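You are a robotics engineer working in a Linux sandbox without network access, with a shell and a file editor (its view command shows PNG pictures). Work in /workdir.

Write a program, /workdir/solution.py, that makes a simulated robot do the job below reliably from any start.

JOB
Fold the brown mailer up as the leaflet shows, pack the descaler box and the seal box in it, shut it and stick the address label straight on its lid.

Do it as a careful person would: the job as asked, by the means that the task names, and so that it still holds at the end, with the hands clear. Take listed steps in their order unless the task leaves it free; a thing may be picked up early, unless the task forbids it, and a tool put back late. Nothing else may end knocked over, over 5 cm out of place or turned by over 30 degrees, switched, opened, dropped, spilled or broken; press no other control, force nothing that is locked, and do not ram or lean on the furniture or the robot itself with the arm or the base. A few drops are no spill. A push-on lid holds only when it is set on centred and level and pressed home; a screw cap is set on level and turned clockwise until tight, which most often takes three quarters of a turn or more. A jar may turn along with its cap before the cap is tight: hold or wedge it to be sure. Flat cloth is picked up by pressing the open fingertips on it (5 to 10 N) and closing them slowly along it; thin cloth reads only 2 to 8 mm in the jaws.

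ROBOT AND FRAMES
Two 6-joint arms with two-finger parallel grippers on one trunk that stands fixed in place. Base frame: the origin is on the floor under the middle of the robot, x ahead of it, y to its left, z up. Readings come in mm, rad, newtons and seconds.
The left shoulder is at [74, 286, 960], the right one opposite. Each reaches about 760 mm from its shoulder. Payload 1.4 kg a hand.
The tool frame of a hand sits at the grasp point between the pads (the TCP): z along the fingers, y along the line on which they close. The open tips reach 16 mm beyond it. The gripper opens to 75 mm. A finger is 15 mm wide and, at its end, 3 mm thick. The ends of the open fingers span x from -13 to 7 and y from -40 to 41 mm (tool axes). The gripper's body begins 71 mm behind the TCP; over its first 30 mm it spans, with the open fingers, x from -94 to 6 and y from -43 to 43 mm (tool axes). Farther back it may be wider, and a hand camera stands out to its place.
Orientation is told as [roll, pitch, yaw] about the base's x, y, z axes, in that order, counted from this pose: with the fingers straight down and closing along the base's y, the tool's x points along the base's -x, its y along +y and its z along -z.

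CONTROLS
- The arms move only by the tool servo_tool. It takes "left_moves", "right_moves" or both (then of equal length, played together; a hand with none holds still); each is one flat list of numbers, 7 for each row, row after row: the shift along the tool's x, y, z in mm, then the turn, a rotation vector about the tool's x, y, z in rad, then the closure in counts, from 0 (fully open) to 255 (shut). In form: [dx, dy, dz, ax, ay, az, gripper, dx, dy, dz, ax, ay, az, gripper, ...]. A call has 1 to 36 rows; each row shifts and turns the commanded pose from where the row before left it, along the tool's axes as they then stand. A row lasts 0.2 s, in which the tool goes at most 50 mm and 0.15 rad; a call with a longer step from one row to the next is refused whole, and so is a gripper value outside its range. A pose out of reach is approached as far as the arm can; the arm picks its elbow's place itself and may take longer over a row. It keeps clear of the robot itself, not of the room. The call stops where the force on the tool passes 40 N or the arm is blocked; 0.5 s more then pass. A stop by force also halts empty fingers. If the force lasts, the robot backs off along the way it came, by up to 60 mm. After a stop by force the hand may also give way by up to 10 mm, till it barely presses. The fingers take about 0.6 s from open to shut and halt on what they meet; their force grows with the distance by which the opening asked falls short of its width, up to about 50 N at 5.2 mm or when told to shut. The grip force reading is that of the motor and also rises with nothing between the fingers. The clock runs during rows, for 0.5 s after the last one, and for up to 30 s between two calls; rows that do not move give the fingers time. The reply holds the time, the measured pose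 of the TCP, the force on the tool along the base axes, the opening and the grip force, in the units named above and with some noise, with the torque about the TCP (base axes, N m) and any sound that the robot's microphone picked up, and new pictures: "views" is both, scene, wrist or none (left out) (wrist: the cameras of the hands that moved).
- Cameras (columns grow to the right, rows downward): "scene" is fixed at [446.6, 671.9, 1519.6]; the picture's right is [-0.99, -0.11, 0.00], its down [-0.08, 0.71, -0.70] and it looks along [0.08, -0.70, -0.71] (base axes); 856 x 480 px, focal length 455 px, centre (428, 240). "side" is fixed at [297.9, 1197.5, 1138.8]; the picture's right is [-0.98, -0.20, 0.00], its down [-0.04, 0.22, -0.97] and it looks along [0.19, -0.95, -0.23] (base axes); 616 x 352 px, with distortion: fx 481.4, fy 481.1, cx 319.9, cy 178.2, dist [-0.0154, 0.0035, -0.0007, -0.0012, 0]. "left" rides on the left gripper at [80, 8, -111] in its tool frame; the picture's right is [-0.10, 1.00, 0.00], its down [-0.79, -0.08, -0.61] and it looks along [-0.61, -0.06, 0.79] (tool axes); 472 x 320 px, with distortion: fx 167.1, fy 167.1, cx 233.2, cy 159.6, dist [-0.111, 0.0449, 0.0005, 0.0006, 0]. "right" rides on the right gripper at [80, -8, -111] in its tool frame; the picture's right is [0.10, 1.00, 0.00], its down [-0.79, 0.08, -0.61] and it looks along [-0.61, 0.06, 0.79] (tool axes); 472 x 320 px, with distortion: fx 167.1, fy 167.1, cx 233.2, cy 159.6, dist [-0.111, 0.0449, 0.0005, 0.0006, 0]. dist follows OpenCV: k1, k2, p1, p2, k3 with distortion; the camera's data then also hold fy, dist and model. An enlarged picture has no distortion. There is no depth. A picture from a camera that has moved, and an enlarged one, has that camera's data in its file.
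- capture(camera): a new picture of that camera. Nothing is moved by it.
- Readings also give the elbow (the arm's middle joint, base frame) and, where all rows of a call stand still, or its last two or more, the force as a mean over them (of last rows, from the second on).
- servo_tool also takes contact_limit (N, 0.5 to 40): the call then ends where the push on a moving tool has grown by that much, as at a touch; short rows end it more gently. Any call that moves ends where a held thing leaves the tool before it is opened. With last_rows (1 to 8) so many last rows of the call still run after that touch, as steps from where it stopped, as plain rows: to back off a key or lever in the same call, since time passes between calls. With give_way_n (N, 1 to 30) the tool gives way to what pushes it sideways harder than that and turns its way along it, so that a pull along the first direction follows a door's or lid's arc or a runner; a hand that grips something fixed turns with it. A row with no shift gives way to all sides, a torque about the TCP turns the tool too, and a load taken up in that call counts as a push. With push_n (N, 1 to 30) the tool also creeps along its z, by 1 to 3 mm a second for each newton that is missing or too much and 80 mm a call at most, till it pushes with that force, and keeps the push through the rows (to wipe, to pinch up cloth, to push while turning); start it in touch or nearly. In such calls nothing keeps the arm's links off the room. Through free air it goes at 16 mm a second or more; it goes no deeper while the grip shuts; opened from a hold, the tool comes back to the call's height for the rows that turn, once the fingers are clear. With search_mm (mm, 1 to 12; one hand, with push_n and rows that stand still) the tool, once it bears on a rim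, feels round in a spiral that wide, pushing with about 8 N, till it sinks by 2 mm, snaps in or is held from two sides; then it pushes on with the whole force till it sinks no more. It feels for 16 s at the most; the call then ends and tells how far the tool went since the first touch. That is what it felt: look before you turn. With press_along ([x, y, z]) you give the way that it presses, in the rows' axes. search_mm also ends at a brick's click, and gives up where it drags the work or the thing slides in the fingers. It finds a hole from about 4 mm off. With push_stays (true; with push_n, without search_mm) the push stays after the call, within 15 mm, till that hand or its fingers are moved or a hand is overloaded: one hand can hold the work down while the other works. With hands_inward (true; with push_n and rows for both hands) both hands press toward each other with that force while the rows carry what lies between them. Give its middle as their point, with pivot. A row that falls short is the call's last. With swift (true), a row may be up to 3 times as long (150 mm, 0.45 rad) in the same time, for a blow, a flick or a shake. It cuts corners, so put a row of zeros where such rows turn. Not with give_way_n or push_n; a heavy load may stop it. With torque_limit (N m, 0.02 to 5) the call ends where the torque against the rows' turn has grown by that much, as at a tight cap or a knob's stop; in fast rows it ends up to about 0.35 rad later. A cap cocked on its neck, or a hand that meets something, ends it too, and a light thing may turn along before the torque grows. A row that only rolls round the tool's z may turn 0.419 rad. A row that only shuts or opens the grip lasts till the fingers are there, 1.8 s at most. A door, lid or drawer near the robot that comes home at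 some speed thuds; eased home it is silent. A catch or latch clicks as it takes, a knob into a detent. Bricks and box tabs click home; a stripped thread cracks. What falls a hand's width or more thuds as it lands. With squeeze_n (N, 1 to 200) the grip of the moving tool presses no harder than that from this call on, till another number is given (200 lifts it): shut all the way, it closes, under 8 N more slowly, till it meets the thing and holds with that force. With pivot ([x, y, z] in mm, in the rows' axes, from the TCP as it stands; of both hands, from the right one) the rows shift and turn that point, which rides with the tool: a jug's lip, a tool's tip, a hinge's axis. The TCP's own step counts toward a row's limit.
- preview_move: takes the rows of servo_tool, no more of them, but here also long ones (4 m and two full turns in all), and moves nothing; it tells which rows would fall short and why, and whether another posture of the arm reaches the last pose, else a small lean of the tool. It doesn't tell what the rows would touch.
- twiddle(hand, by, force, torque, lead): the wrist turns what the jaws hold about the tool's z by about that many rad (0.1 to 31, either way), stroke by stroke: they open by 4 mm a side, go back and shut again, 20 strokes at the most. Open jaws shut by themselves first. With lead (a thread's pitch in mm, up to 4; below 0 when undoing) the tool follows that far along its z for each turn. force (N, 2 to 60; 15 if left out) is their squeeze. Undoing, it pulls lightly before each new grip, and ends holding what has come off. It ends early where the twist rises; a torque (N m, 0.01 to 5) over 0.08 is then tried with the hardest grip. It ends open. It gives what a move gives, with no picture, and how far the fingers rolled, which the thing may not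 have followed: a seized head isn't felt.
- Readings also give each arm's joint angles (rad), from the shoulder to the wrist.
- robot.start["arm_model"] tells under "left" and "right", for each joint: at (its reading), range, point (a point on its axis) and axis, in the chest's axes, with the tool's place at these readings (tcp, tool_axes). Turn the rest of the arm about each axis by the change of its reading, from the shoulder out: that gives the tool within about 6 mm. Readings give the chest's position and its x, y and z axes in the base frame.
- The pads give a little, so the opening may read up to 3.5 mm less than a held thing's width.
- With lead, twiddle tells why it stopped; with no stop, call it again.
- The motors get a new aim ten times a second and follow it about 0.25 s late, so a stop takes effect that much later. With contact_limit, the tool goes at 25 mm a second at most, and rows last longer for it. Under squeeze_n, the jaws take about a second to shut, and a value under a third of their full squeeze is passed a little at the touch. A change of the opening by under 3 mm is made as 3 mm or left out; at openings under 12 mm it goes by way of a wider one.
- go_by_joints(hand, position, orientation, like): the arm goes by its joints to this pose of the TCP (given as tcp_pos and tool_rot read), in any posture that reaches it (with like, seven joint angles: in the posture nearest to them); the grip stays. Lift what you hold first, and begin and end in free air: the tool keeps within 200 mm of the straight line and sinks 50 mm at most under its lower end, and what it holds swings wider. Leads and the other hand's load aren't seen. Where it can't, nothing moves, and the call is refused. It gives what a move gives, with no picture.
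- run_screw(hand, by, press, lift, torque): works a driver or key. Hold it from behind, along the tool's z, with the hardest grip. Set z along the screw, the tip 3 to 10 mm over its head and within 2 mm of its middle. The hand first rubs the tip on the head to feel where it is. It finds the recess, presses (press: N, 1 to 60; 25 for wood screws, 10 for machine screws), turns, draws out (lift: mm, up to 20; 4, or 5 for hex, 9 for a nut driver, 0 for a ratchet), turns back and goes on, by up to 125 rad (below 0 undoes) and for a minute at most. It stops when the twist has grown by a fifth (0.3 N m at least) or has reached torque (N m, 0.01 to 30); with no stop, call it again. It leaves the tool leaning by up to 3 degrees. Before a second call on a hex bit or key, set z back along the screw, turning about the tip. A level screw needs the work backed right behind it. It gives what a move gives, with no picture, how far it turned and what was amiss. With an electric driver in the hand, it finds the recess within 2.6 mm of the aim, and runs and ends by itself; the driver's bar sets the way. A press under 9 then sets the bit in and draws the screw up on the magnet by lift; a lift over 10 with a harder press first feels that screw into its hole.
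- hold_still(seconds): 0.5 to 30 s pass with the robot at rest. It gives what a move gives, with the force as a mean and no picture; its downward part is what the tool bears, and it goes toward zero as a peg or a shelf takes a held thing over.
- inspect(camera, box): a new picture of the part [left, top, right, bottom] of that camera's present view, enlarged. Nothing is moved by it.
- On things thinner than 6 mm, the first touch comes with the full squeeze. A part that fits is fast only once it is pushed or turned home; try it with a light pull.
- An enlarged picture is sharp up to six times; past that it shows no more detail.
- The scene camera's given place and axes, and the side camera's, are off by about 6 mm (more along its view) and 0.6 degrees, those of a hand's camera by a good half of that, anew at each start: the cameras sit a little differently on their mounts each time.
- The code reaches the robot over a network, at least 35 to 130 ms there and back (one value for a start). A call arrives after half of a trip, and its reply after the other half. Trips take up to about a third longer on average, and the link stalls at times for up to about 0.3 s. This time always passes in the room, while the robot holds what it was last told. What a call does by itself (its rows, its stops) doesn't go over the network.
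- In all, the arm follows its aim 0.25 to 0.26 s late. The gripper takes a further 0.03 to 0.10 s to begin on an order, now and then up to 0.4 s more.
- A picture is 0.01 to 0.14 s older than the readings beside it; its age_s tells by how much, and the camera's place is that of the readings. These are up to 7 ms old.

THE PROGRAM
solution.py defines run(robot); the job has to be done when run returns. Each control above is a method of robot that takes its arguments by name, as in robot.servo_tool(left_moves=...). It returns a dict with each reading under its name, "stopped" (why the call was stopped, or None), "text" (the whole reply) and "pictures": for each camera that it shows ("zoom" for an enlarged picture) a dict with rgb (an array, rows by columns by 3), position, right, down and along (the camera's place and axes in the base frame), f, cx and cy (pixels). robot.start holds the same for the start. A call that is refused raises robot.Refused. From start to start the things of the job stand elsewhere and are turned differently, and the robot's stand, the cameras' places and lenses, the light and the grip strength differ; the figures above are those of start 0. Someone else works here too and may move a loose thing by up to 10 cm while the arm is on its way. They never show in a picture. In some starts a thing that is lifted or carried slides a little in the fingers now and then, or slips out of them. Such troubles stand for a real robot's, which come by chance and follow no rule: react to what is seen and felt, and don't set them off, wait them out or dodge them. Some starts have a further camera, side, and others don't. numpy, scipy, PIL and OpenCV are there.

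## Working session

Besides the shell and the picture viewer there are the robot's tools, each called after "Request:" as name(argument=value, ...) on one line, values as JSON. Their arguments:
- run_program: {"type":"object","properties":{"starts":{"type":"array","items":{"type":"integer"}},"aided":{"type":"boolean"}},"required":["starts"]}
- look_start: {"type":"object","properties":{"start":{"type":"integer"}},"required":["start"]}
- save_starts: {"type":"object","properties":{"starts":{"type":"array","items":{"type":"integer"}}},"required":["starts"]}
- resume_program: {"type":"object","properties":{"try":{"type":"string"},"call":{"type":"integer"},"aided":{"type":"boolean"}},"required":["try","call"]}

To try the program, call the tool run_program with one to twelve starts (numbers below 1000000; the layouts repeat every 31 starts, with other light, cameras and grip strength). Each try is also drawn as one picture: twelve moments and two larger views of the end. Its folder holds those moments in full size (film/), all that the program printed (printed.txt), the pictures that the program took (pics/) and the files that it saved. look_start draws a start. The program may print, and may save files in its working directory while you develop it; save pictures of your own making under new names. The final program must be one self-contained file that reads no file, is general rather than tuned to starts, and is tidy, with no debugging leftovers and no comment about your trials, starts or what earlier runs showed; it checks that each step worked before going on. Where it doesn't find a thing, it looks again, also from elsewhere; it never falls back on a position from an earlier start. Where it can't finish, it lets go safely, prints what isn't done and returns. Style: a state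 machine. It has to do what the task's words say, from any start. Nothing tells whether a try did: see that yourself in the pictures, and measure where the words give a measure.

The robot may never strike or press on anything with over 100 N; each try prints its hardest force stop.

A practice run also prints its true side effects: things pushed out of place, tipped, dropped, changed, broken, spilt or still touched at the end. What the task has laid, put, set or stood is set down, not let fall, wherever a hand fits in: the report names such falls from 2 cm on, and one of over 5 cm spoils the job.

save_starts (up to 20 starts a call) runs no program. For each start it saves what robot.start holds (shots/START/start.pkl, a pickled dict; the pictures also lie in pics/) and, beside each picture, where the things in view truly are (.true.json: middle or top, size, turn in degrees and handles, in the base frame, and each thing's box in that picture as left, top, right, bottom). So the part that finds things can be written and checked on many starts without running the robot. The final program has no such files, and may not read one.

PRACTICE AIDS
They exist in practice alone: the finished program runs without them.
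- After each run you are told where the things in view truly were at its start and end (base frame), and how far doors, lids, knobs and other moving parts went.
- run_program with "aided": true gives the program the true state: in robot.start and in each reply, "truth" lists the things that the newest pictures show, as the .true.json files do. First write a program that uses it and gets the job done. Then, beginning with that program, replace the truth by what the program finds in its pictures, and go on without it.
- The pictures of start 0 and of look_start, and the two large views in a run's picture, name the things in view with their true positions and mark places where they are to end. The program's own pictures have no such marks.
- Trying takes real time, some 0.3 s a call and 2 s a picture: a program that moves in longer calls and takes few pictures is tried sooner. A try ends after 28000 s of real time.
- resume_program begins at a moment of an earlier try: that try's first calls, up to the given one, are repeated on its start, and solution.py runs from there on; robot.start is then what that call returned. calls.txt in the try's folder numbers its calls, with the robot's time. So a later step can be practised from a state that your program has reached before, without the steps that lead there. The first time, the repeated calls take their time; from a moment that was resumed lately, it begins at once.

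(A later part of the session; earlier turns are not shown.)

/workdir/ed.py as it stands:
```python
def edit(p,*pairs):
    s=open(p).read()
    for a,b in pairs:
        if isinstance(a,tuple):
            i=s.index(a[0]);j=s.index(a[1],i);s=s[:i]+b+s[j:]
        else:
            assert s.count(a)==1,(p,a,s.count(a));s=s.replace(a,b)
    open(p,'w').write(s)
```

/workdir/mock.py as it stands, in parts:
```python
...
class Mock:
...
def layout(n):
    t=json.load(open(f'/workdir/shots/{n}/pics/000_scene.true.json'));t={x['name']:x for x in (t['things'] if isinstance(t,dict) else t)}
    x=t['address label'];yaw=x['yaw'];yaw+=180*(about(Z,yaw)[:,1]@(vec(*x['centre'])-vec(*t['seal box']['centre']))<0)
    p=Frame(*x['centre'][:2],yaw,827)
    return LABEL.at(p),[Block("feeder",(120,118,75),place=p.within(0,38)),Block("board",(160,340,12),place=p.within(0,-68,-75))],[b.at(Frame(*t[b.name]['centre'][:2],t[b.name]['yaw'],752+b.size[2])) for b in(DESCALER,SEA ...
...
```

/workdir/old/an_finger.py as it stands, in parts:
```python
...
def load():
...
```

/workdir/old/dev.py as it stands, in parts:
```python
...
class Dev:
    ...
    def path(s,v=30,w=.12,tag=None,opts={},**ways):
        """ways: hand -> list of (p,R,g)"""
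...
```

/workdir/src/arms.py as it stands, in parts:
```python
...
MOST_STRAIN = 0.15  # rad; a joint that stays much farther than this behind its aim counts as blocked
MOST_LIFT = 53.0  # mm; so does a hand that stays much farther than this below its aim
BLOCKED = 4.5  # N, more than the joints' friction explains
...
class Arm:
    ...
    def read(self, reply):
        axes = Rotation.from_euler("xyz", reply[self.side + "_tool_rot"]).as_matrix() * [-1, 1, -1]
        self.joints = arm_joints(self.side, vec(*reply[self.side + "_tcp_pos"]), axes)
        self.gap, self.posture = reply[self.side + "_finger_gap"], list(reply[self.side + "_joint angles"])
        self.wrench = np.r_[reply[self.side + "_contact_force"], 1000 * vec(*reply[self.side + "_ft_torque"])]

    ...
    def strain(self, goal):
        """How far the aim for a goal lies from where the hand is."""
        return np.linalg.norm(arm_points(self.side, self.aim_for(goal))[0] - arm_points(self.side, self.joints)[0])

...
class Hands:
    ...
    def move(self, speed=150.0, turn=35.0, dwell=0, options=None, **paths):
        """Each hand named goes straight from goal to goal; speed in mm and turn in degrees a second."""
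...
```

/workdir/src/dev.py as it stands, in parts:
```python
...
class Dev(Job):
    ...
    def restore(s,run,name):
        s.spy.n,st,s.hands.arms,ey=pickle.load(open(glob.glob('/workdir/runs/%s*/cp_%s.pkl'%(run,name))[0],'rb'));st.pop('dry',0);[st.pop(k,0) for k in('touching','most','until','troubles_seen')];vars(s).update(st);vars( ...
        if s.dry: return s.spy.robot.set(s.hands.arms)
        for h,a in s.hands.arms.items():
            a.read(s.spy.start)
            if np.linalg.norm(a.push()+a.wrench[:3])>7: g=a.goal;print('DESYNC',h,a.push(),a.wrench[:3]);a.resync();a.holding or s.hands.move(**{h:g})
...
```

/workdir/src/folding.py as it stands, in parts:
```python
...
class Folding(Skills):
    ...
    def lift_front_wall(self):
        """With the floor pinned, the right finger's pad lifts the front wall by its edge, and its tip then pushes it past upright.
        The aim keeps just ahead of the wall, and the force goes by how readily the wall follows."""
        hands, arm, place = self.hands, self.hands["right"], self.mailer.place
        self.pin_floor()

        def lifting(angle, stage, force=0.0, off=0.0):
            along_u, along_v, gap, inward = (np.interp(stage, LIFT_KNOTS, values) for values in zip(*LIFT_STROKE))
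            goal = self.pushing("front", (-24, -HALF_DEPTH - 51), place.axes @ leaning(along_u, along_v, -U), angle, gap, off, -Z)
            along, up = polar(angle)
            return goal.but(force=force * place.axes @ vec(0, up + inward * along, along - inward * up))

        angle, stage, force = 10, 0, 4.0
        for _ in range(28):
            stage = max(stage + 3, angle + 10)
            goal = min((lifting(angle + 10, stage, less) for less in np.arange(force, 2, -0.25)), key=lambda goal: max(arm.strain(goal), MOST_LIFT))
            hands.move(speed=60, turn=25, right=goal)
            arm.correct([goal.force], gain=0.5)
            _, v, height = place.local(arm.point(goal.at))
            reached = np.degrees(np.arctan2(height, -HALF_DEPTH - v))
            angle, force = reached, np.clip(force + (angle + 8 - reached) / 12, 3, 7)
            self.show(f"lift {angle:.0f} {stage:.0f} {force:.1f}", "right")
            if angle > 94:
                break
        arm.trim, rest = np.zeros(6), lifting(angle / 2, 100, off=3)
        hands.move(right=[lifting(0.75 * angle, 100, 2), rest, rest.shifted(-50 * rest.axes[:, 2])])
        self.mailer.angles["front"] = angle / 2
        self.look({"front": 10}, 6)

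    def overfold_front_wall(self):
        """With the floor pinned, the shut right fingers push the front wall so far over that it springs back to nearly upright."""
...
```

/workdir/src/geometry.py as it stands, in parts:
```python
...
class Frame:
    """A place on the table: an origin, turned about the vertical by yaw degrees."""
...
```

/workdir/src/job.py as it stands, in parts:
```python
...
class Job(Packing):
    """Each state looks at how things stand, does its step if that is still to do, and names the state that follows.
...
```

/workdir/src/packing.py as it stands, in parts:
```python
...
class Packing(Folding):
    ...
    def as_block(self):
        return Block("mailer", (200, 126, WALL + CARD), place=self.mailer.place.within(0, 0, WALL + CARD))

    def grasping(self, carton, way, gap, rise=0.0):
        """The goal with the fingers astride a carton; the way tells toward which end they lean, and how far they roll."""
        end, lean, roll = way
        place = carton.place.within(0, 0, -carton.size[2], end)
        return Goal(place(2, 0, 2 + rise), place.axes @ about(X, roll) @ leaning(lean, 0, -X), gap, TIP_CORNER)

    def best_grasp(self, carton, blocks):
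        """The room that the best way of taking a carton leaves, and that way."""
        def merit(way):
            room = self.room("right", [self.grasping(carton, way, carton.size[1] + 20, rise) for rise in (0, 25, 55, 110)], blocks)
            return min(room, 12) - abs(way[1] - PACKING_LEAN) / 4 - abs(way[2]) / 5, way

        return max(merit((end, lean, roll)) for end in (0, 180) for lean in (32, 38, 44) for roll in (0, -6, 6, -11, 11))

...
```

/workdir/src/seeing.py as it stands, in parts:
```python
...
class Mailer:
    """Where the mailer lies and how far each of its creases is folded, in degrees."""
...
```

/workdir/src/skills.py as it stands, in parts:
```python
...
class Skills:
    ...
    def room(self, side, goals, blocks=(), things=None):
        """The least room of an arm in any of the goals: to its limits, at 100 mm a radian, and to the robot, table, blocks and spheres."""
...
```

```bash
cd /workdir && python3 - <<'E'
from ed import edit
edit('src/folding.py',
('''        The aim keeps just ahead of the wall, and the force goes by how readily the wall follows."""''',
 '''        It does so in short strokes that each end eased, and their force goes by how readily the wall follows."""'''),
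('''        for _ in range(28):
            stage = max(stage + 3, angle + 10)
            goal = min((lifting(angle + 10, stage, less) for less in np.arange(force, 2, -0.25)), key=lambda goal: max(arm.strain(goal), MOST_LIFT))
            hands.move(speed=60, turn=25, right=goal)
''','''        for _ in range(24):
            stage = max(stage + 3, angle + 10)
            strokes = [lifting(angle + 10, stage, less) for less in np.arange(force, 0.5, -0.25)]
            goal = min(strokes, key=lambda goal: max(arm.strain(goal), MOST_LIFT))
            hands.move(speed=80, turn=25, right=[strokes[0]] * 3 + [goal])
'''),
("np.clip(force + (angle + 8 - reached) / 12, 3, 7)","np.clip(force + (angle + 8 - reached) / 12, 3, 8)"))
edit('src/arms.py',("MOST_LIFT = 53.0  # mm; so does a hand that stays much farther than this below its aim","MOST_LIFT = 42.0  # mm; so does a lightly loaded hand that ends much farther than this from its aim"))
E
cat > solution.py <<'E'
import sys; sys.path.insert(0,'/workdir/src')
from dev import *
@quietly
def run(d):
    d.restore('096_start3','lift');d.touching=tuple(PANELS);d.most=1
    d.lift_front_wall();d.overfold_front_wall()
E
```

```text
(no output)
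```

Request:
resume_program(try="096_start3", call=191, aided=true)

```text
start 3: the program ran to its end; ended at 387 s after 37 calls; force stops 0; side effects: none; picture: runs/098_start3/film.png
truly, at the start (base frame, mm): brown mailer middle [359.0, 215.0, 741.0], turned -51.0 degrees; descaler box middle [651.0, -135.0, 762.0], turned 106.0 degrees; brown mailer inside top [362.0, 217.0, 743.0], turned -51.0 degrees; seal box middle [570.0, -159.0, 761.0], turned 106.0 degrees; address label middle [476.0, -186.0, 827.0], turned 106.0 degrees; brown mailer front wall middle [286.0, 156.0, 741.0], turned to 0.0 degrees (shut 90.0, open 0.0); brown mailer right front ear middle [364.0, 62.0, 741.0], turned to -0.0 degrees (shut 90.0, open 0.0); brown mailer right outer wall middle [440.0, 113.0, 741.0], turned to 0.0 degrees (shut 90.0, open 0.0); brown mailer right wall top middle [462.0, 86.0, 741.0], turned to 0.0 degrees (shut 90.0, open 0.0); brown mailer left front ear middle [210.0, 252.0, 741.0], turned to -0.0 degrees (shut 90.0, open 0.0); brown mailer back wall middle [431.0, 273.0, 741.0], turned to -0.0 degrees (shut 90.0, open 0.0); brown mailer right inner wall middle [484.0, 60.0, 741.0], turned to 0.0 degrees (shut 90.0, open 0.0); brown mailer left outer wall middle [277.0, 316.0, 741.0], turned to 0.0 degrees (shut 90.0, open 0.0); brown mailer right back ear middle [507.0, 177.0, 741.0], turned to 0.0 degrees (shut 90.0, open 0.0); brown mailer left wall top middle [255.0, 343.0, 741.0], turned to 0.0 degrees (shut 90.0, open 0.0); brown mailer left back ear middle [353.0, 367.0, 741.0], turned to 0.0 degrees (shut 90.0, open 0.0)
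truly, at the end (base frame, mm): brown mailer middle [410.0, 300.0, 741.0], turned 7.0 degrees; descaler box middle [651.0, -135.0, 762.0], turned 106.0 degrees; brown mailer inside top [409.0, 304.0, 743.0], turned 7.0 degrees; seal box middle [570.0, -159.0, 761.0], turned 106.0 degrees; address label middle [476.0, -186.0, 827.0], turned 106.0 degrees; brown mailer lid middle [401.0, 369.0, 864.0], turned to -9.3 degrees (shut 90.0, open 0.0); brown mailer right lid wing middle [511.0, 383.0, 865.0], turned to 0.0 degrees (shut 90.0, open 0.0); brown mailer back wall middle [402.0, 360.0, 773.0], turned to 90.5 degrees (shut 90.0, open 0.0); brown mailer tuck flap middle [400.0, 382.0, 951.0], turned to 1.4 degrees (shut 90.0, open 0.0); brown mailer front wall middle [419.0, 229.0, 771.0], turned to 72.3 degrees (shut 90.0, open 0.0); brown mailer right back ear middle [516.0, 392.0, 772.0], turned to -37.5 degrees (shut 90.0, open 0.0); brown mailer left lid wing middle [292.0, 356.0, 865.0], turned to 0.0 degrees (shut 90.0, open 0.0); brown mailer left front ear middle [297.0, 214.0, 770.0], turned to -1.1 degrees (shut 90.0, open 0.0); brown mailer right front ear middle [540.0, 244.0, 770.0], turned to -1.1 degrees (shut 90.0, open 0.0); brown mailer right outer wall middle [539.0, 316.0, 742.0], turned to 0.1 degrees (shut 90.0, open 0.0); brown mailer left back ear middle [284.0, 363.0, 772.0], turned to -37.6 degrees (shut 90.0, open 0.0)
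truly, parts that move: brown mailer front wall turns from 90 (shut) to 0 (open) degrees: 0 at the start, 0 to 136.9 on the way, 72.3 at the end; brown mailer right front ear turns from 90 (shut) to 0 (open) degrees: -0 at the start, -4 to -0 on the way, -1.1 at the end; brown mailer right outer wall turns from 90 (shut) to 0 (open) degrees: 0 at the start, 0 to 0.4 on the way, 0.1 at the end; brown mailer right wall top turns from 90 (shut) to 0 (open) degrees: 0 at the start, 0 to 0 on the way, -0 at the end; brown mailer left front ear turns from 90 (shut) to 0 (open) degrees: -0 at the start, -4 to 0.7 on the way, -1.1 at the end; brown mailer back wall turns from 90 (shut) to 0 (open) degrees: -0 at the start, -0 to 90.5 on the way, 90.5 at the end; brown mailer right inner wall turns from 90 (shut) to 0 (open) degrees: 0 at the start, 0 to 0 on the way, 0 at the end; brown mailer left outer wall turns from 90 (shut) to 0 (open) degrees: 0 at the start, 0 to 0.7 on the way, -0 at the end
reached
raising_front
```

```bash
cd /workdir && cut -c1-200 runs/098_start3/log.txt
```

```text
#192 lift 11 20 4.6 |r e-3,-0,-8 F0,-0,3 o35 | 410,299,741 y7 B=90 F=16 lbe=-37 LID=-9 rbe=-37
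#193 lift 15 23 4.9 |r e-0,-1,-5 F0,0,3 o36 | 410,299,741 y7 B=90 F=21 lbe=-37 LID=-9 rbe=-37
#194 lift 22 26 5.0 |r e-1,1,-3 F0,0,3 o36 | 410,299,741 y7 B=90 F=24 lbe=-37 LID=-9 rbe=-37
#195 lift 31 32 4.9 |r e0,2,-2 F-0,-1,3 o35 | 410,299,741 y7 B=90 F=33 lbe=-37 LID=-9 rbe=-37
#196 lift 37 41 5.1 |r e1,-1,-4 F-1,-1,4 o38 | 410,299,741 y7 B=90 F=38 lbe=-37 LID=-9 rbe=-37
#197 lift 44 47 5.2 |r e-0,-2,-2 F-1,-1,4 o36 | 410,299,741 y7 B=90 F=43 lbe=-37 LID=-9 rbe=-37
#198 lift 50 54 5.4 |r e-1,-2,-2 F-1,-0,4 o37 | 410,299,741 y7 B=90 F=50 lbe=-37 LID=-9 rbe=-37
#199 lift 53 60 5.8 |r e-3,-4,-4 F-0,1,3 o39 | 410,299,741 y7 B=90 F=52 lbe=-37 LID=-9 rbe=-37
#200 lift 54 63 6.3 |r e-3,-4,-6 F-0,0,3 o40 | 410,299,741 y7 B=90 F=55 lbe=-37 LID=-9 rbe=-37
#201 lift 59 66 6.6 |r e-5,-3,-3 F-0,1,3 o37 | 410,299,741 y7 B=90 F=58 lbe=-37 LID=-9 rbe=-37
#202 lift 66 69 6.7 |r e-5,-2,-1 F-0,1,3 o36 | 410,300,741 y7 B=90 F=66 lbe=-37 LID=-9 rbe=-37
#203 lift 73 76 6.7 |r e-6,-1,-1 F-0,3,2 o37 | 410,300,741 y7 B=90 F=73 lbe=-37 LID=-9 rbe=-37
#204 lift 81 83 6.8 |r e-6,-1,-1 F1,4,1 o25 | 410,300,741 y7 B=90 F=81 lbe=-37 LID=-9 rbe=-37
#205 lift 83 91 7.3 |r e0,-5,-4 F1,5,-1 o21 | 410,300,741 y7 B=90 F=82 lbe=-37 LID=-9 rbe=-37
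#206 lift 85 94 7.7 |r e0,-5,-4 F1,5,-1 o21 | 410,300,741 y7 B=90 F=85 lbe=-37 LID=-9 rbe=-37
#207 lift 87 97 8.0 |r e0,-5,-4 F0,5,-1 o21 | 410,300,741 y7 B=90 F=87 lbe=-37 LID=-9 rbe=-37
#208 lift 91 100 8.0 |r e0,-4,-3 F0,5,-1 o20 | 410,300,741 y7 B=90 F=90 lbe=-37 LID=-9 rbe=-37
#209 lift 93 103 8.0 |r e-1,-6,-6 F-0,4,-1 o19 | 410,300,741 y7 B=90 F=93 lbe=-37 LID=-9 rbe=-37
#210 lift 95 106 8.0 |r e-1,-6,-6 F0,5,-1 o20 | 410,300,741 y7 B=90 F=95 lbe=-37 LID=-9 rbe=-37
#214   seen q0.66 [397.1 295.9] 7.0 front=55~2 | 410,300,741 y7 B=90 F=52 lbe=-37 LID=-9 rbe=-37
#217 again |r e1,-0,-1 F0,0,-1 o2 | 410,300,741 y7 B=90 F=52 lbe=-37 LID=-9 rbe=-37
#218 push 70 |r e-0,-1,-6 F0,3,-0 o16 | 410,300,741 y7 B=90 F=65 lbe=-37 LID=-9 rbe=-37
#219 push 90 |r e-2,-1,-7 F0,3,0 o25 | 410,300,741 y7 B=90 F=88 lbe=-37 LID=-9 rbe=-37
#220 push 110 |r e-2,-2,-7 F1,5,-2 o22 | 410,300,741 y7 B=90 F=110 lbe=-37 LID=-9 rbe=-37
#221 push 128 |r e-4,-4,-6 F0,5,-3 o18 | 410,300,741 y7 B=90 F=128 lbe?-37 LID=-9 rbe=-37
#222 push 138 |r e-5,-6,-5 F2,8,-6 o31 | 410,300,741 y7 B=90 F=136 lbe=-37 lfe=-4 LID=-9 rbe=-37 rfe=-4
#228   seen q0.90 [397.5 297.1] 6.8 front=73~1 back=89~1 lid=-8~1 | 410,300,741 y7 B=90 F=72 lbe=-37 lfe=-1 LID=-9 rbe=-37 rfe=-1 TF=1
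```

```bash
cd /workdir && sed -i 's/            if angle > 94:/            if angle > 90:/' src/folding.py && cat mock.py | head -60; python3 -c "
import json
t=json.load(open('shots/26/pics/000_scene.true.json'));print(json.dumps(t)[:1500])"; cat src/seeing.py
```

```text
"""dry run: python3 mock.py START ; ideal arms, drawn pictures; reports clearances"""
import sys,glob,json,pickle,runpy,os; sys.path.insert(0,'/workdir/src')
import dev
from dev import *
class Mock:
    dry=True
    class Refused(Exception): pass
    def __init__(s,n):
        s.start=pickle.load(open(f'/workdir/shots/{n}/start.pkl','rb'));s.r=dict(s.start);s.k=0
        s.c={h:[*arm_points(h,Arm(h,s.r).joints)[:2],0] for h in SIGN};s.job=None
    def set(s,arms):
        s.c={h:[*arm_points(h,a.aim)[:2],255*(1-a.goal.gap/75)] for h,a in arms.items()}
    def out(s):
        for h,c in s.c.items():
            p,R=c[:2]
            if s.job and h in s.loaded: p,R,_=arm_points(h,s.loaded[h])
            s.r[h+'_tcp_pos']=list(p);s.r[h+'_tool_rot']=list(Rotation.from_matrix(R*[-1,1,-1]).as_euler('xyz'));s.r[h+'_finger_gap']=75*(1-c[2]/255)
        return dict(s.r,stopped=None,text='')
    loaded={}
    def __getattr__(s,n): return lambda **k:s.out()
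def play(self,steps,options):
    """ideal motion, with checks"""
    w={};job=JOB[0];job.spy.n+=1;self.heard+='click, click'
    for goals in (dict(zip(steps,row)) for row in zip(*steps.values())):
        for h,g in goals.items():
            a=self[h];a.goal=g;a.trim=np.zeros(6);a.aim=a.aim_for(g);a.joints=a.joints_for(g);a.gap=max(g.gap,49 if len(a.load) and a.holding else 2.3)
            for q in(a.aim,a.joints):
                if joint_room(q)<.1: w[h+' reach']=min(w.get(h+' reach',(9,)),(round(joint_room(q),2),str(np.degrees(q).round())))
            if min(a.aim[4],np.pi-a.aim[4])<.2: w[h+' singular']=1
        def low(k,v,lim):
            if v<lim: w[k]=min(w.get(k,99),round(v))
        sp={h:arm_spheres(h,self[h].aim,self[h].gap) for h in SIGN};low('arms(aim)',gap_between(*sp.values()),5)
        for h in steps: low(h+' trunk',gap_to_trunk(sp[h]),0)
        sp={h:arm_spheres(h,self[h].joints,self[h].gap) for h in SIGN};low('arms',gap_between(*sp.values()),20)
        for h in steps:
            g=goals[h];P=hand_points(g.gap)@g.axes.T+g.position;low(h+' table',min(P[:,2].min(),(sp[h][:29,2]-sp[h][:29,3]).min())-TABLE,-.5)
            if getattr(job,'reached','') not in('surveying*','packing_descaler','packing_seals','peeling_label','sticking_label') and sp[h][:,1].min()<110 and not any(x.name=='find' for x in traceback.extract_stack()):
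                ne=np.vstack([sp[h],job.mailer.spheres()]) if job.mailer and getattr(job,'reached','') not in('fetching','calibrating') else sp[h];ne=ne[(ne[:,1]<110)&(ne[:,2]<900)]
                if len(ne): low(h+' feeder',min(b.gaps(ne).min() for b in FEEDERS),12)
            if job.mailer:
                for name,(T,sh) in job.mailer.poses().items():
                    if name in getattr(job,'touching',()) or not any(abs(job.mailer.angles[k])>5 for k in chain(name)): continue
                    L=(sp[h][:,:3]-sh)@T;poly=np.float32(PANELS[name][3]);near=abs(L[:,2]-1.5)<sp[h][:,3]+1
                    for l,r in zip(L[near],sp[h][near,3]):
                        if r>11: low(h+' '+name,np.hypot(max(0,-cv2.pointPolygonTest(poly,(l[0],l[1]),True)),l[2]-1.5)-r-1.5,0)
    if w:
        f=[x for x in traceback.extract_stack() if x.filename.endswith(('job.py','solution.py','skills.py','folding.py','packing.py'))][-1];key=(f.name,f.lineno,tuple(w))
        if key not in SAID or os.environ.get('ALL'): print('MOCK',getattr(job,'reached','')[:14],f.name,f.lineno,str(w).replace('np.float64',''),file=sys.stderr)
        SAID.add(key)
SAID=set()
def layout(n):
    t=json.load(open(f'/workdir/shots/{n}/pics/000_scene.true.json'));t={x['name']:x for x in (t['things'] if isinstance(t,dict) else t)}
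    x=t['address label'];yaw=x['yaw'];yaw+=180*(about(Z,yaw)[:,1]@(vec(*x['centre'])-vec(*t['seal box']['centre']))<0)
    p=Frame(*x['centre'][:2],yaw,827)
    return LABEL.at(p),[Block("feeder",(120,118,75),place=p.within(0,38)),Block("board",(160,340,12),place=p.within(0,-68,-75))],[b.at(Frame(*t[b.name]['centre'][:2],t[b.name]['yaw'],752+b.size[2])) for b in(DESCALER,SEALS)]
FEEDERS=[b for n in range(31) for b in layout(n)[1]+layout(n)[2] if max(l[:,1].max() for l in b.lines(2))>-60]
def chain(n): return [] if n is None else [n]+chain(PANELS[n][0])
def hand_points(gap):
    P=[(x,s*(gap/2+y),z) for s in(-1,1) for x,z,t in((7,16,3),(-7,16,3),(-22,-3,8),(-44,-23,15),(-64,-36,20),(-101,-47,25),(7,-50,25),(7,-70,27),(-94,-70,27)) for y in(0,t)]
    return np.array(P+[(x,y,z) for x in(-94,6) for y in(-43,43) for z in(-71,-101)]+[(x,y,z) for x in(70,105) for y in(-22,22) for z in(-100,-136)],float)
{"time_s": 0.0, "things": [{"name": "brown mailer", "centre": [346.0, 263.0, 741.0], "size": [196.0, 123.0, 3.0], "yaw": -36.0, "tilt": 0, "foot_top_z": [740.0, 743.0], "box": [364, 222, 432, 258]}, {"name": "descaler box", "centre": [313.0, -269.0, 762.0], "size": [90.0, 50.0, 20.0], "yaw": -20.0, "tilt": 0, "foot_top_z": [752.0, 772.0], "box": [488, 365, 528, 395]}, {"name": "brown mailer inside", "top": [349.0, 266.0, 743.0], "size": [152.0, 96.0], "yaw": -36.0}, {"name": "seal box", "centre": [342.0, -189.0, 761.0], "size": [75.0, 46.0, 18.0], "yaw": -20.0, "tilt": 0, "foot_top_z": [752.0, 770.0], "box": [480, 338, 513, 363]}, {"name": "address label", "centre": [375.0, -97.0, 827.0], "size": [60.0, 90.0, 0.0], "yaw": -20.0, "tilt": 0, "foot_top_z": [826.0, 828.0], "box": [471, 289, 502, 324]}, {"name": "label feeder", "centre": [388.0, -61.0, 789.0], "size": [120.0, 118.0,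 75.0], "yaw": -20.0, "tilt": 0, "foot_top_z": [752.0, 827.0], "box": [468, 271, 508, 328]}, {"name": "service pack board", "centre": [352.0, -161.0, 746.0], "size": [160.0, 340.0, 12.0], "yaw": -20.0, "tilt": 0, "foot_top_z": [740.0, 752.0], "box": [447, 306, 545, 412]}, {"name": "brown mailer front wall", "centre": [291.0, 188.0, 741.0], "moves": "turns", "axis": [-0.8, 0.59, 0.0], "pivot": [310.0, 214.0, 741.0], "now": 0.0, "shut_open": [90.0, 0.0], "box": [363, 257, 431, 276]}, {"name": "brown mailer right front ear", "centre": [390.0, 117.0, 741.0], "handles": [[410.0, 107.0, 741.0]], "moves": "tur
from cameras import *

# ---------------------------------------------------------------- seeing the folded mailer


def panel_edges(step=4.0):
    """For each panel, points round the edge of both its faces, and the way along the edge at each."""
    edges = {}
    for name, (*_, corners) in PANELS.items():
        points, ways = [], []
        for a, b in zip(corners, corners[1:] + corners[:1]):
            a, b = vec(*a, 0), vec(*b, 0)
            count = max(1, int(np.linalg.norm(b - a) / step))
            points += [a + (b - a) * (i + 0.5) / count for i in range(count)]
            ways += [unit(b - a)] * count
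        edges[name] = np.vstack([points, points + CARD * Z]), np.vstack([ways, ways])
    return edges


def panel_rings():
    """Each panel's outline, with enough points on it to bend in a wide lens."""
    return {name: np.array([vec(*a, CARD / 2) + vec(*np.subtract(b, a), 0) * t
                            for a, b in zip(corners, corners[1:] + corners[:1]) for t in (0, 0.25, 0.5, 0.75)])
            for name, (*_, corners) in PANELS.items()}


def panel_grids(step=14.0):
    """Points spread over each panel."""
    grid = np.mgrid[-240:240:step, -130:310:step].reshape(2, -1).T
    return {name: np.vstack([RINGS[name]] + [vec(*p, CARD / 2) for p in grid if cv2.pointPolygonTest(np.float32(corners), p, False) > 0])
            for name, (*_, corners) in PANELS.items()}


EDGES, RINGS = panel_edges(), panel_rings()
GRIDS = panel_grids()


class Mailer:
    """Where the mailer lies and how far each of its creases is folded, in degrees."""

    def __init__(self, place, angles=()):
        self.place, self.angles = place, {**dict.fromkeys(PANELS, 0.0), **dict(angles)}

    def changed(self, change, names):
        return Mailer(self.place.moved(*change[:3]), {**self.angles, **{n: self.angles[n] + d for n, d in zip(names, change[3:])}})

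    def folded(self, angles, place=None):
        return Mailer(place or self.place, {**self.angles, **angles})

    def gripping(self, panel, spot, skew, gap=0.0, flat_side=None):
        """The goal with a spot of a panel between the pads. The fingers point toward its crease and along skew;
        unless told otherwise, their flat side faces away from skew."""
        turn, shift = self.poses()[panel]
        axes = tool_axes(skew - PANELS[panel][2], -skew if flat_side is None else flat_side)
        return Goal(turn @ vec(*spot, CARD / 2) + shift, turn @ axes, gap, np.zeros(3))

    def poses(self):
        return {name: (self.place.axes @ turn, self.place(shift)) for name, (turn, shift) in panel_poses(self.angles).items()}

    def point(self, panel, u, v, w=CARD / 2):
        turn, shift = self.poses()[panel]
        return turn @ vec(u, v, w) + shift

    def edges(self):
        poses = self.poses()
        return (np.vstack([EDGES[name][0] @ turn.T + shift for name, (turn, shift) in poses.items()]),
                np.vstack([EDGES[name][1] @ turn.T for name, (turn, _) in poses.items()]))

    def spheres(self):
        points = np.vstack([GRIDS[name] @ turn.T + shift for name, (turn, shift) in self.poses().items()])
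        return np.c_[points, np.full(len(points), 3.0)]

    def faces(self, finely=False):
        return [(RINGS[name] + w * Z) @ turn.T + shift for name, (turn, shift) in self.poses().items()
                for w in ((-CARD / 2, CARD / 2) if finely else (0,))]

    def looks(self, view):
        """How much each pixel looks like this thing, the image in which its edges show, and the pixels that tell nothing."""
        return view.camera.card(), view.camera.warmth(), view.hidden | view.camera.dark(2)


class Block:
    """A carton or the label: its size, its colour, and where the middle of its top lies."""

    def __init__(self, name, size, colour=None, place=None):
        self.name, self.size, self.colour, self.place = name, vec(*size), colour, place
        self.outline = np.array([(1, 1), (-1, 1), (-1, -1), (1, -1)]) * self.size[:2] / 2

    def at(self, place):
        return Block(self.name, self.size, self.colour, place)

    def changed(self, change, names):
        return self.at(self.place.moved(*change))

    def lines(self, count):
        top, share = np.c_[self.outline, np.zeros(4)], np.linspace(0, 1, count, endpoint=False)[:, None]
        bottom = top - self.size[2] * Z
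        ends = [*zip(top, np.roll(top, -1, 0)), *zip(bottom, np.roll(bottom, -1, 0)), *zip(top, bottom)]
        return [self.place(a + (b - a) * share) for a, b in ends[:12 if self.size[2] else 4]]

    def edges(self):
        lines = [line[2:-1:1 if k < 8 else 3] for k, line in enumerate(self.lines(20))]
        return np.vstack(lines), np.vstack([np.tile(unit(line[1] - line[0]), (len(line), 1)) for line in lines])

    def faces(self, finely=False):
        top = np.vstack(self.lines(4)[:4])
        return [top - depth * self.place.axes[:, 2] for depth in np.linspace(0, self.size[2], 1 + int(self.size[2] / 2))]

    def gaps(self, spheres):
        beyond = abs(self.place.local(spheres[:, :3]) + self.size[2] / 2 * Z) - self.size / 2
        return np.linalg.norm(np.maximum(beyond, 0), axis=1) + np.minimum(beyond.max(1), 0) - spheres[:, 3]

    def looks(self, view):
        tint = self.colour(view.camera)
        return np.clip(tint, 0, 1), tint, view.hidden

    def search(self, view, region, height, stand=None):
        """How well this thing matches at best in a view, and the thing in that place; it may lie on a dark stand of a given outline."""
        likeness, _, hidden = self.looks(view)
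        against = 1 - likeness if stand is None else view.camera.black()
        score, place = match_shape(view.camera, np.float32((likeness - against) / 2 * (hidden == 0)), [self.outline],
                                   12 if stand is None else stand, height, region, 3.0, range(-180, 0 if stand is None else 180, 6))
        return score, self.at(place)


def silhouette(thing, camera, scale, finely=False):
    mask = np.zeros([int(n * scale) for n in camera.image.shape[:2]], np.uint8)
    for face in thing.faces(finely):
        cv2.fillPoly(mask, [np.int32(np.clip((camera.project(face) + 0.5) * scale - 0.5, -4000, 4000) * 16)], 1, shift=4)
    return mask


class View:
    """A camera in its true place, and which of its pixels the robot hides."""

    def __init__(self, camera, hidden):
        self.camera, self.hidden = camera, np.uint8(hidden)


def cover_best(sights, thing, doubts, drift):
    """Moves a thing and what is doubtful of its shape, step by smaller step, till its silhouette covers its colour best."""
    names, ballots = list(doubts), []
    spread = vec(drift, drift, drift / 2.5, *doubts.values())
    change = np.zeros(len(spread))
    for camera, likeness, _, hidden in sights:
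        scale = (200 if isinstance(thing, Mailer) else 470) / camera.image.shape[1]
        size = [int(n * scale) for n in camera.image.shape[1::-1]]
        ballots.append((camera, scale, cv2.resize((likeness - 0.5) * (hidden == 0), size, interpolation=cv2.INTER_AREA)))

    def merit(x):
        moved = thing.changed(x, names)
        return sum((votes * silhouette(moved, camera, scale)).sum() for camera, scale, votes in ballots) - 2 * ((x / spread) ** 2).sum()

    best = merit(change)
    for size in (1, 0.5, 0.25, 0.25, 0.12):
        for k in range(len(spread)):
            for trial in [change + np.eye(len(spread))[k] * spread[k] * size * t for t in (-2, -1, -0.5, 0.5, 1, 2)]:
                score = merit(trial)
                if score > best:
                    best, change = score, trial
    return change, spread


def fit_thing(views, thing, doubts, drift=8.0):
    """The thing as the views show it, the share of its outline found, and how sure each doubtful measure now is."""
    names, sights = list(doubts), [(view.camera, *thing.looks(view)) for view in views]
    change, spread = cover_best(sights, thing, doubts, drift)
    for reach in (6, 4, 3, 2):
        guess, found, expected = thing.changed(change, names), [], 0
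        points, ways = guess.edges()
        for camera, likeness, image, hidden in sights:
            cover = silhouette(guess, camera, 2.0, True)
            pixels, normals = camera.normals(points, ways)
            normals *= np.where(sample(cover, 2 * (pixels + 3 * normals) + 0.5) > 0, -1, 1)[:, None]
            covered = [sample(cover, 2 * (pixels + k * normals) + 0.5) > 0 for k in (-3, 0.9, 2, 4)]
            seen = covered[0] & ~np.any(covered[1:], 0) & camera.shows(pixels) & (sample(hidden, pixels) == 0)
            if seen.sum() > 10:
                edges, fall = find_edges(image, pixels[seen], normals[seen], reach)
                clear = (fall > 0.2 * np.percentile(fall, 75)) & (sample(likeness, edges - 3 * normals[seen]) > 0.2)
                found.append((camera, np.flatnonzero(seen)[clear], edges[clear], normals[seen][clear]))
                expected += seen.sum()
        if not found:
            return thing, 0.0, doubts

        def misfit(x):
            points = thing.changed(x, names).edges()[0]
            return np.concatenate([((camera.project(points[used]) - edges) * normals).sum(1)
                                   for camera, used, edges, normals in found] + [x / spread])

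        fit = least_squares(misfit, change, loss="cauchy", f_scale=max(0.7, reach / 4), x_scale=spread, ftol=1e-4)
        change = fit.x
    sure = 2 * np.sqrt(np.diag(np.linalg.pinv(fit.jac.T @ fit.jac)))[3:]
    return thing.changed(change, names), (abs(fit.fun[:-len(spread)]) < 1.5).sum() / expected, dict(zip(names, sure))


class Eyes:
    """Takes pictures and puts their cameras in their true places."""

    def __init__(self, hands):
        self.hands, self.robot = hands, hands.robot
        self.scene = Camera(self.robot.start["pictures"]["scene"])
        self.scene_error = np.zeros(6), self.scene.position

    def picture(self, name):
        return Camera(self.robot.capture(camera=name)["pictures"][name])

    def share_hidden(self, spheres):
        """How much of the table the spheres hide from the scene camera."""
        rays = np.mgrid[220:700:30, -400:500:30, TABLE:TABLE + 1].reshape(3, -1).T - self.scene.position
        rays /= np.linalg.norm(rays, axis=1, keepdims=True)
        centres = spheres[:, :3] - self.scene.position
        return ((centres**2).sum(1) - (rays @ centres.T) ** 2 < (spheres[:, 3] + 15) ** 2).any(1).mean()

    def robot_mask(self, camera, sides):
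        mask = np.zeros(camera.image.shape[:2], np.uint8)
        for arm in (self.hands[side] for side in sides):
            for sphere in arm_spheres(arm.side, arm.joints + arm.errors[:6], arm.gap):
                centre = sphere[:3] + arm.errors[6:9]
                depth = (centre - camera.position) @ camera.axes[:, 2]
                if depth > 1.5 * sphere[3]:
                    radius = (sphere[3] + 5) / depth * camera.focal[0] + 2
                    cv2.circle(mask, [int(v) for v in camera.project(centre)], int(radius), 1, -1)
        return mask

    def hand_view(self, side):
        arm, camera = self.hands[side], self.picture(side)
        true = true_camera(arm, camera, joints_of_picture(arm, camera), arm.errors)
        hidden = hand_mask(in_hand(camera, side, arm.errors[11:]), arm.gap) | self.robot_mask(true, set(SIGN) - {side})
        return View(true, hidden)

    def scene_view(self, centre=None, half=300.0):
        if centre is None:
            camera = self.picture("scene")
        else:
            given = self.scene.moved(*self.scene_error)
            pixels = given.project(centre + half * np.array([X, -X, Y, -Y, 0.8 * Z]))
            size = vec(*self.scene.image.shape[1::-1])
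            box = np.r_[np.clip(pixels.min(0), 0, size - 40), np.clip(pixels.max(0), 40, size)]
            camera = Camera(self.robot.inspect(camera="scene", box=[int(v) for v in box])["pictures"]["zoom"])
        camera = camera.moved(*self.scene_error)
        return View(camera, self.robot_mask(camera, SIGN))
```

```bash
cd /workdir && sed -n 60,140p mock.py; cat > /tmp/gr.py <<'E'
import sys; sys.path.insert(0,'/workdir');sys.argv=['x']
src=open('/workdir/mock.py').read().split('def chain')[0];exec(src)
for n in range(31):
    j=Job(Mock(n));j.mailer=Mailer(Frame(430,172,-55));label,j.fixtures,cs=layout(n);o='%2d'%n
    for i,c in enumerate(cs):
        blocks=j.fixtures+[j.as_block(),label]+cs[i+1:]
        r,w=j.best_grasp(c,blocks);o+=' | %s %4.0f  %.0f %s'%(c.place.origin[:2].round(),c.place.yaw,r,w)
        if r<6:
            o+=' steep '+' '.join('%d:%.0f'%(l,max(min(12,j.room('right',[j.grasping(c,(e,l,ro),c.size[1]+20,ri) for ri in(0,25,55,110)],blocks)) for e in(0,180) for ro in(0,-6,6,-11,11))) for l in(-12,0,12,20,26))
    print(o)
E
python3 /tmp/gr.py
```

```text
    return np.array(P+[(x,y,z) for x in(-94,6) for y in(-43,43) for z in(-71,-101)]+[(x,y,z) for x in(70,105) for y in(-22,22) for z in(-100,-136)],float)
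JOB=[]
if __name__=='__main__':
    Hands.play=play;Hands.settle=lambda *a,**k:None;Arm.correct=lambda *a,**k:None;Hands.wait=lambda *a,**k:None
    init=Dev.__init__
    def init2(s,r): init(s,r);JOB.append(s)
    Dev.__init__=init2;n=int(sys.argv[1]) if len(sys.argv)>1 else 0
    def fb(s):
        s.park('left','right');x,y,a=json.load(open('/workdir/truepose.json'))[n];s.mailer=s.mailer or Mailer(Frame(x,y,np.degrees(a)))
    def find(s,thing,stand=None):
        label,_,cs=layout(n);x=s.seen.get(thing.name) or {b.name:b for b in[label]+cs}[thing.name]
        s.lookout('right',x.place.origin,250);s.seen[thing.name]=x
        return x,None
    def find_label(s):
        find(s,LABEL);s.fixtures=layout(n)[1]
    Dev.find=find;Dev.find_label=find_label;Eyes.hand_view=Eyes.scene_view=lambda *a:None
    Dev.label_is_on_feeder=lambda s:False
    def lol(s): p=s.label_spot(s.label_plan[2]);s.lookout('left',p.origin,230);return p
    Dev.label_on_lid=lol
    import packing;packing.fit_thing=lambda views,thing,*a:(thing,1,{})
    close=Dev.close_on
    Dev.close_on=lambda s,side,goal,least=1.2,squeeze=40:close(s,side,goal,-9,squeeze)
    Dev.find_blank=fb
    def cal(s):
        for h in SIGN:
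            G=s.calibration_goals(h,11)
            for g in G: s.swing(h,g)
            s.park(h)
        s.calibrated=True
    Dev.calibrate=cal;Dev.crush=lambda *a,**k:None
    os.makedirs('/tmp/mock',exist_ok=True);os.chdir('/tmp/mock')
    if not os.environ.get('V'): sys.stdout=open('out.txt','w')
    try: runpy.run_path('/workdir/solution.py')['run'](Mock(n))
    finally:
        sys.stdout.flush();print('mock done',[l for l in open('out.txt') if 'TROUBLE' in l],file=sys.stderr)
 0 | [ 561. -416.]  -17  12 (0, 38, 0) | [ 586. -335.]  -17  4 (0, 38, 11) steep -12:-84 0:-43 12:-2 20:9 26:8
 1 | [ 424. -114.] -139  12 (180, 38, 0) | [ 480. -178.] -139  3 (180, 38, -11) steep -12:-0 0:8 12:9 20:8 26:7
 2 | [ 382. -234.]  -39  12 (0, 38, 0) | [ 436. -169.]  -39  3 (0, 38, 11) steep -12:7 0:8 12:9 20:8 26:7
 3 | [ 651. -135.]  106  -47 (180, 32, 11) steep -12:-48 0:-40 12:-37 20:-38 26:-40 | [ 570. -159.]  106  -10 (180, 32, 0) steep -12:-3 0:-5 12:-3 20:-4 26:-6
 4 | [ 379. -166.]  -84  12 (180, 38, 0) | [ 463. -158.]  -84  3 (180, 38, -11) steep -12:7 0:9 12:9 20:9 26:8
 5 | [674. -91.]  107  -79 (0, 32, -11) steep -12:-80 0:-73 12:-72 20:-71 26:-73 | [ 593. -115.]  107  -7 (0, 44, -11) steep -12:-3 0:-6 12:-10 20:-10 26:-11
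 6 | [ 457. -231.] -167  12 (180, 38, 0) | [ 475. -314.] -167  3 (180, 38, -11) steep -12:-1 0:8 12:9 20:8 26:7
 7 | [ 628. -238.]  120  10 (180, 38, 11) | [ 554. -280.]  120  4 (180, 38, -11) steep -12:-0 0:-4 12:-2 20:1 26:0
 8 | [635. -55.]  163  9 (180, 44, 6) | [ 611. -137.]  163  4 (180, 44, -11) steep -12:-44 0:-53 12:-20 20:-12 26:-8
 9 | [486. -86.] -118  12 (180, 38, 0) | [ 561. -125.] -118  3 (180, 38, -11) steep -12:-24 0:-14 12:9 20:9 26:8
10 | [ 459. -102.]  -83  12 (180, 38, 0) | [544. -91.]  -83  3 (180, 44, -11) steep -12:6 0:8 12:9 20:8 26:7
11 | [ 342. -287.]  -59  12 (0, 38, 0) | [ 416. -243.]  -59  3 (0, 44, 11) steep -12:6 0:8 12:9 20:8 26:7
12 | [ 547. -205.]  -62  12 (0, 38, 0) | [ 621. -165.]  -62  1 (0, 44, 11) steep -12:-5 0:-13 12:-1 20:-14 26:-10
13 | [ 375. -413.]   -8  12 (0, 38, 0) | [ 386. -329.]   -8  3 (0, 38, 11) steep -12:6 0:8 12:9 20:8 26:7
14 | [ 482. -337.]  -52  12 (0, 38, 0) | [ 549. -285.]  -52  3 (0, 38, 11) steep -12:-2 0:8 12:9 20:8 26:7
15 | [ 367. -230.]  162  12 (180, 38, 0) | [ 341. -311.]  162  2 (180, 32, -11) steep -12:6 0:8 12:9 20:8 26:7
16 | [ 503. -287.]  106  12 (180, 38, 0) | [ 421. -310.]  106  3 (180, 38, -11) steep -12:6 0:8 12:9 20:8 26:7
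17 | [ 379. -149.] -100  12 (180, 38, 0) | [ 463. -163.] -100  3 (180, 38, -11) steep -12:6 0:8 12:8 20:8 26:7
18 | [ 577. -299.]   67  12 (0, 38, 0) | [ 499. -267.]   67  4 (0, 38, 11) steep -12:7 0:6 12:5 20:9 26:8
19 | [ 620. -222.]   57  12 (0, 38, 0) | [ 549. -176.]   57  4 (0, 38, 11) steep -12:-23 0:-6 12:-5 20:1 26:8
20 | [ 405. -249.]  -36  12 (0, 38, 0) | [ 456. -180.]  -36  3 (0, 44, 11) steep -12:6 0:8 12:8 20:7 26:7
21 | [ 653. -256.]   24  12 (0, 38, 0) | [ 619. -179.]   24  4 (0, 38, 11) steep -12:-87 0:-88 12:-35 20:-3 26:-7
22 | [552. -88.]  176  12 (180, 38, 0) | [ 547. -173.]  176  3 (180, 44, -11) steep -12:-65 0:-14 12:-0 20:8 26:7
23 | [ 571. -425.]  -18  12 (0, 38, 0) | [ 598. -344.]  -18  3 (0, 38, 11) steep -12:-84 0:-55 12:-1 20:8 26:7
24 | [ 506. -272.]   80  12 (0, 38, 0) | [ 423. -257.]   80  4 (0, 44, 11) steep -12:7 0:9 12:10 20:9 26:8
25 | [ 540. -184.]   80  12 (0, 38, 0) | [ 457. -169.]   80  4 (0, 38, 11) steep -12:7 0:9 12:9 20:9 26:8
26 | [ 313. -269.]  -20  -7 (0, 44, 11) steep -12:12 0:12 12:12 20:-2 26:-12 | [ 342. -189.]  -20  -4 (0, 32, 6) steep -12:6 0:8 12:9 20:8 26:6
27 | [ 237. -182.]  -74  1 (180, 44, 11) steep -12:9 0:6 12:2 20:-0 26:-2 | [ 318. -158.]  -74  3 (180, 44, -11) steep -12:6 0:8 12:9 20:8 26:7
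28 | [588. -54.]  171  12 (180, 38, 0) | [ 575. -138.]  171  4 (180, 38, -11) steep -12:-57 0:-42 12:-11 20:-3 26:1
29 | [ 587. -183.]   76  12 (0, 38, 0) | [ 504. -162.]   76  4 (0, 44, 11) steep -12:6 0:0 12:1 20:8 26:8
30 | [ 391. -250.]  -35  12 (0, 38, 0) | [ 440. -181.]  -35  3 (0, 38, 11) steep -12:6 0:8 12:9 20:8 26:7
```

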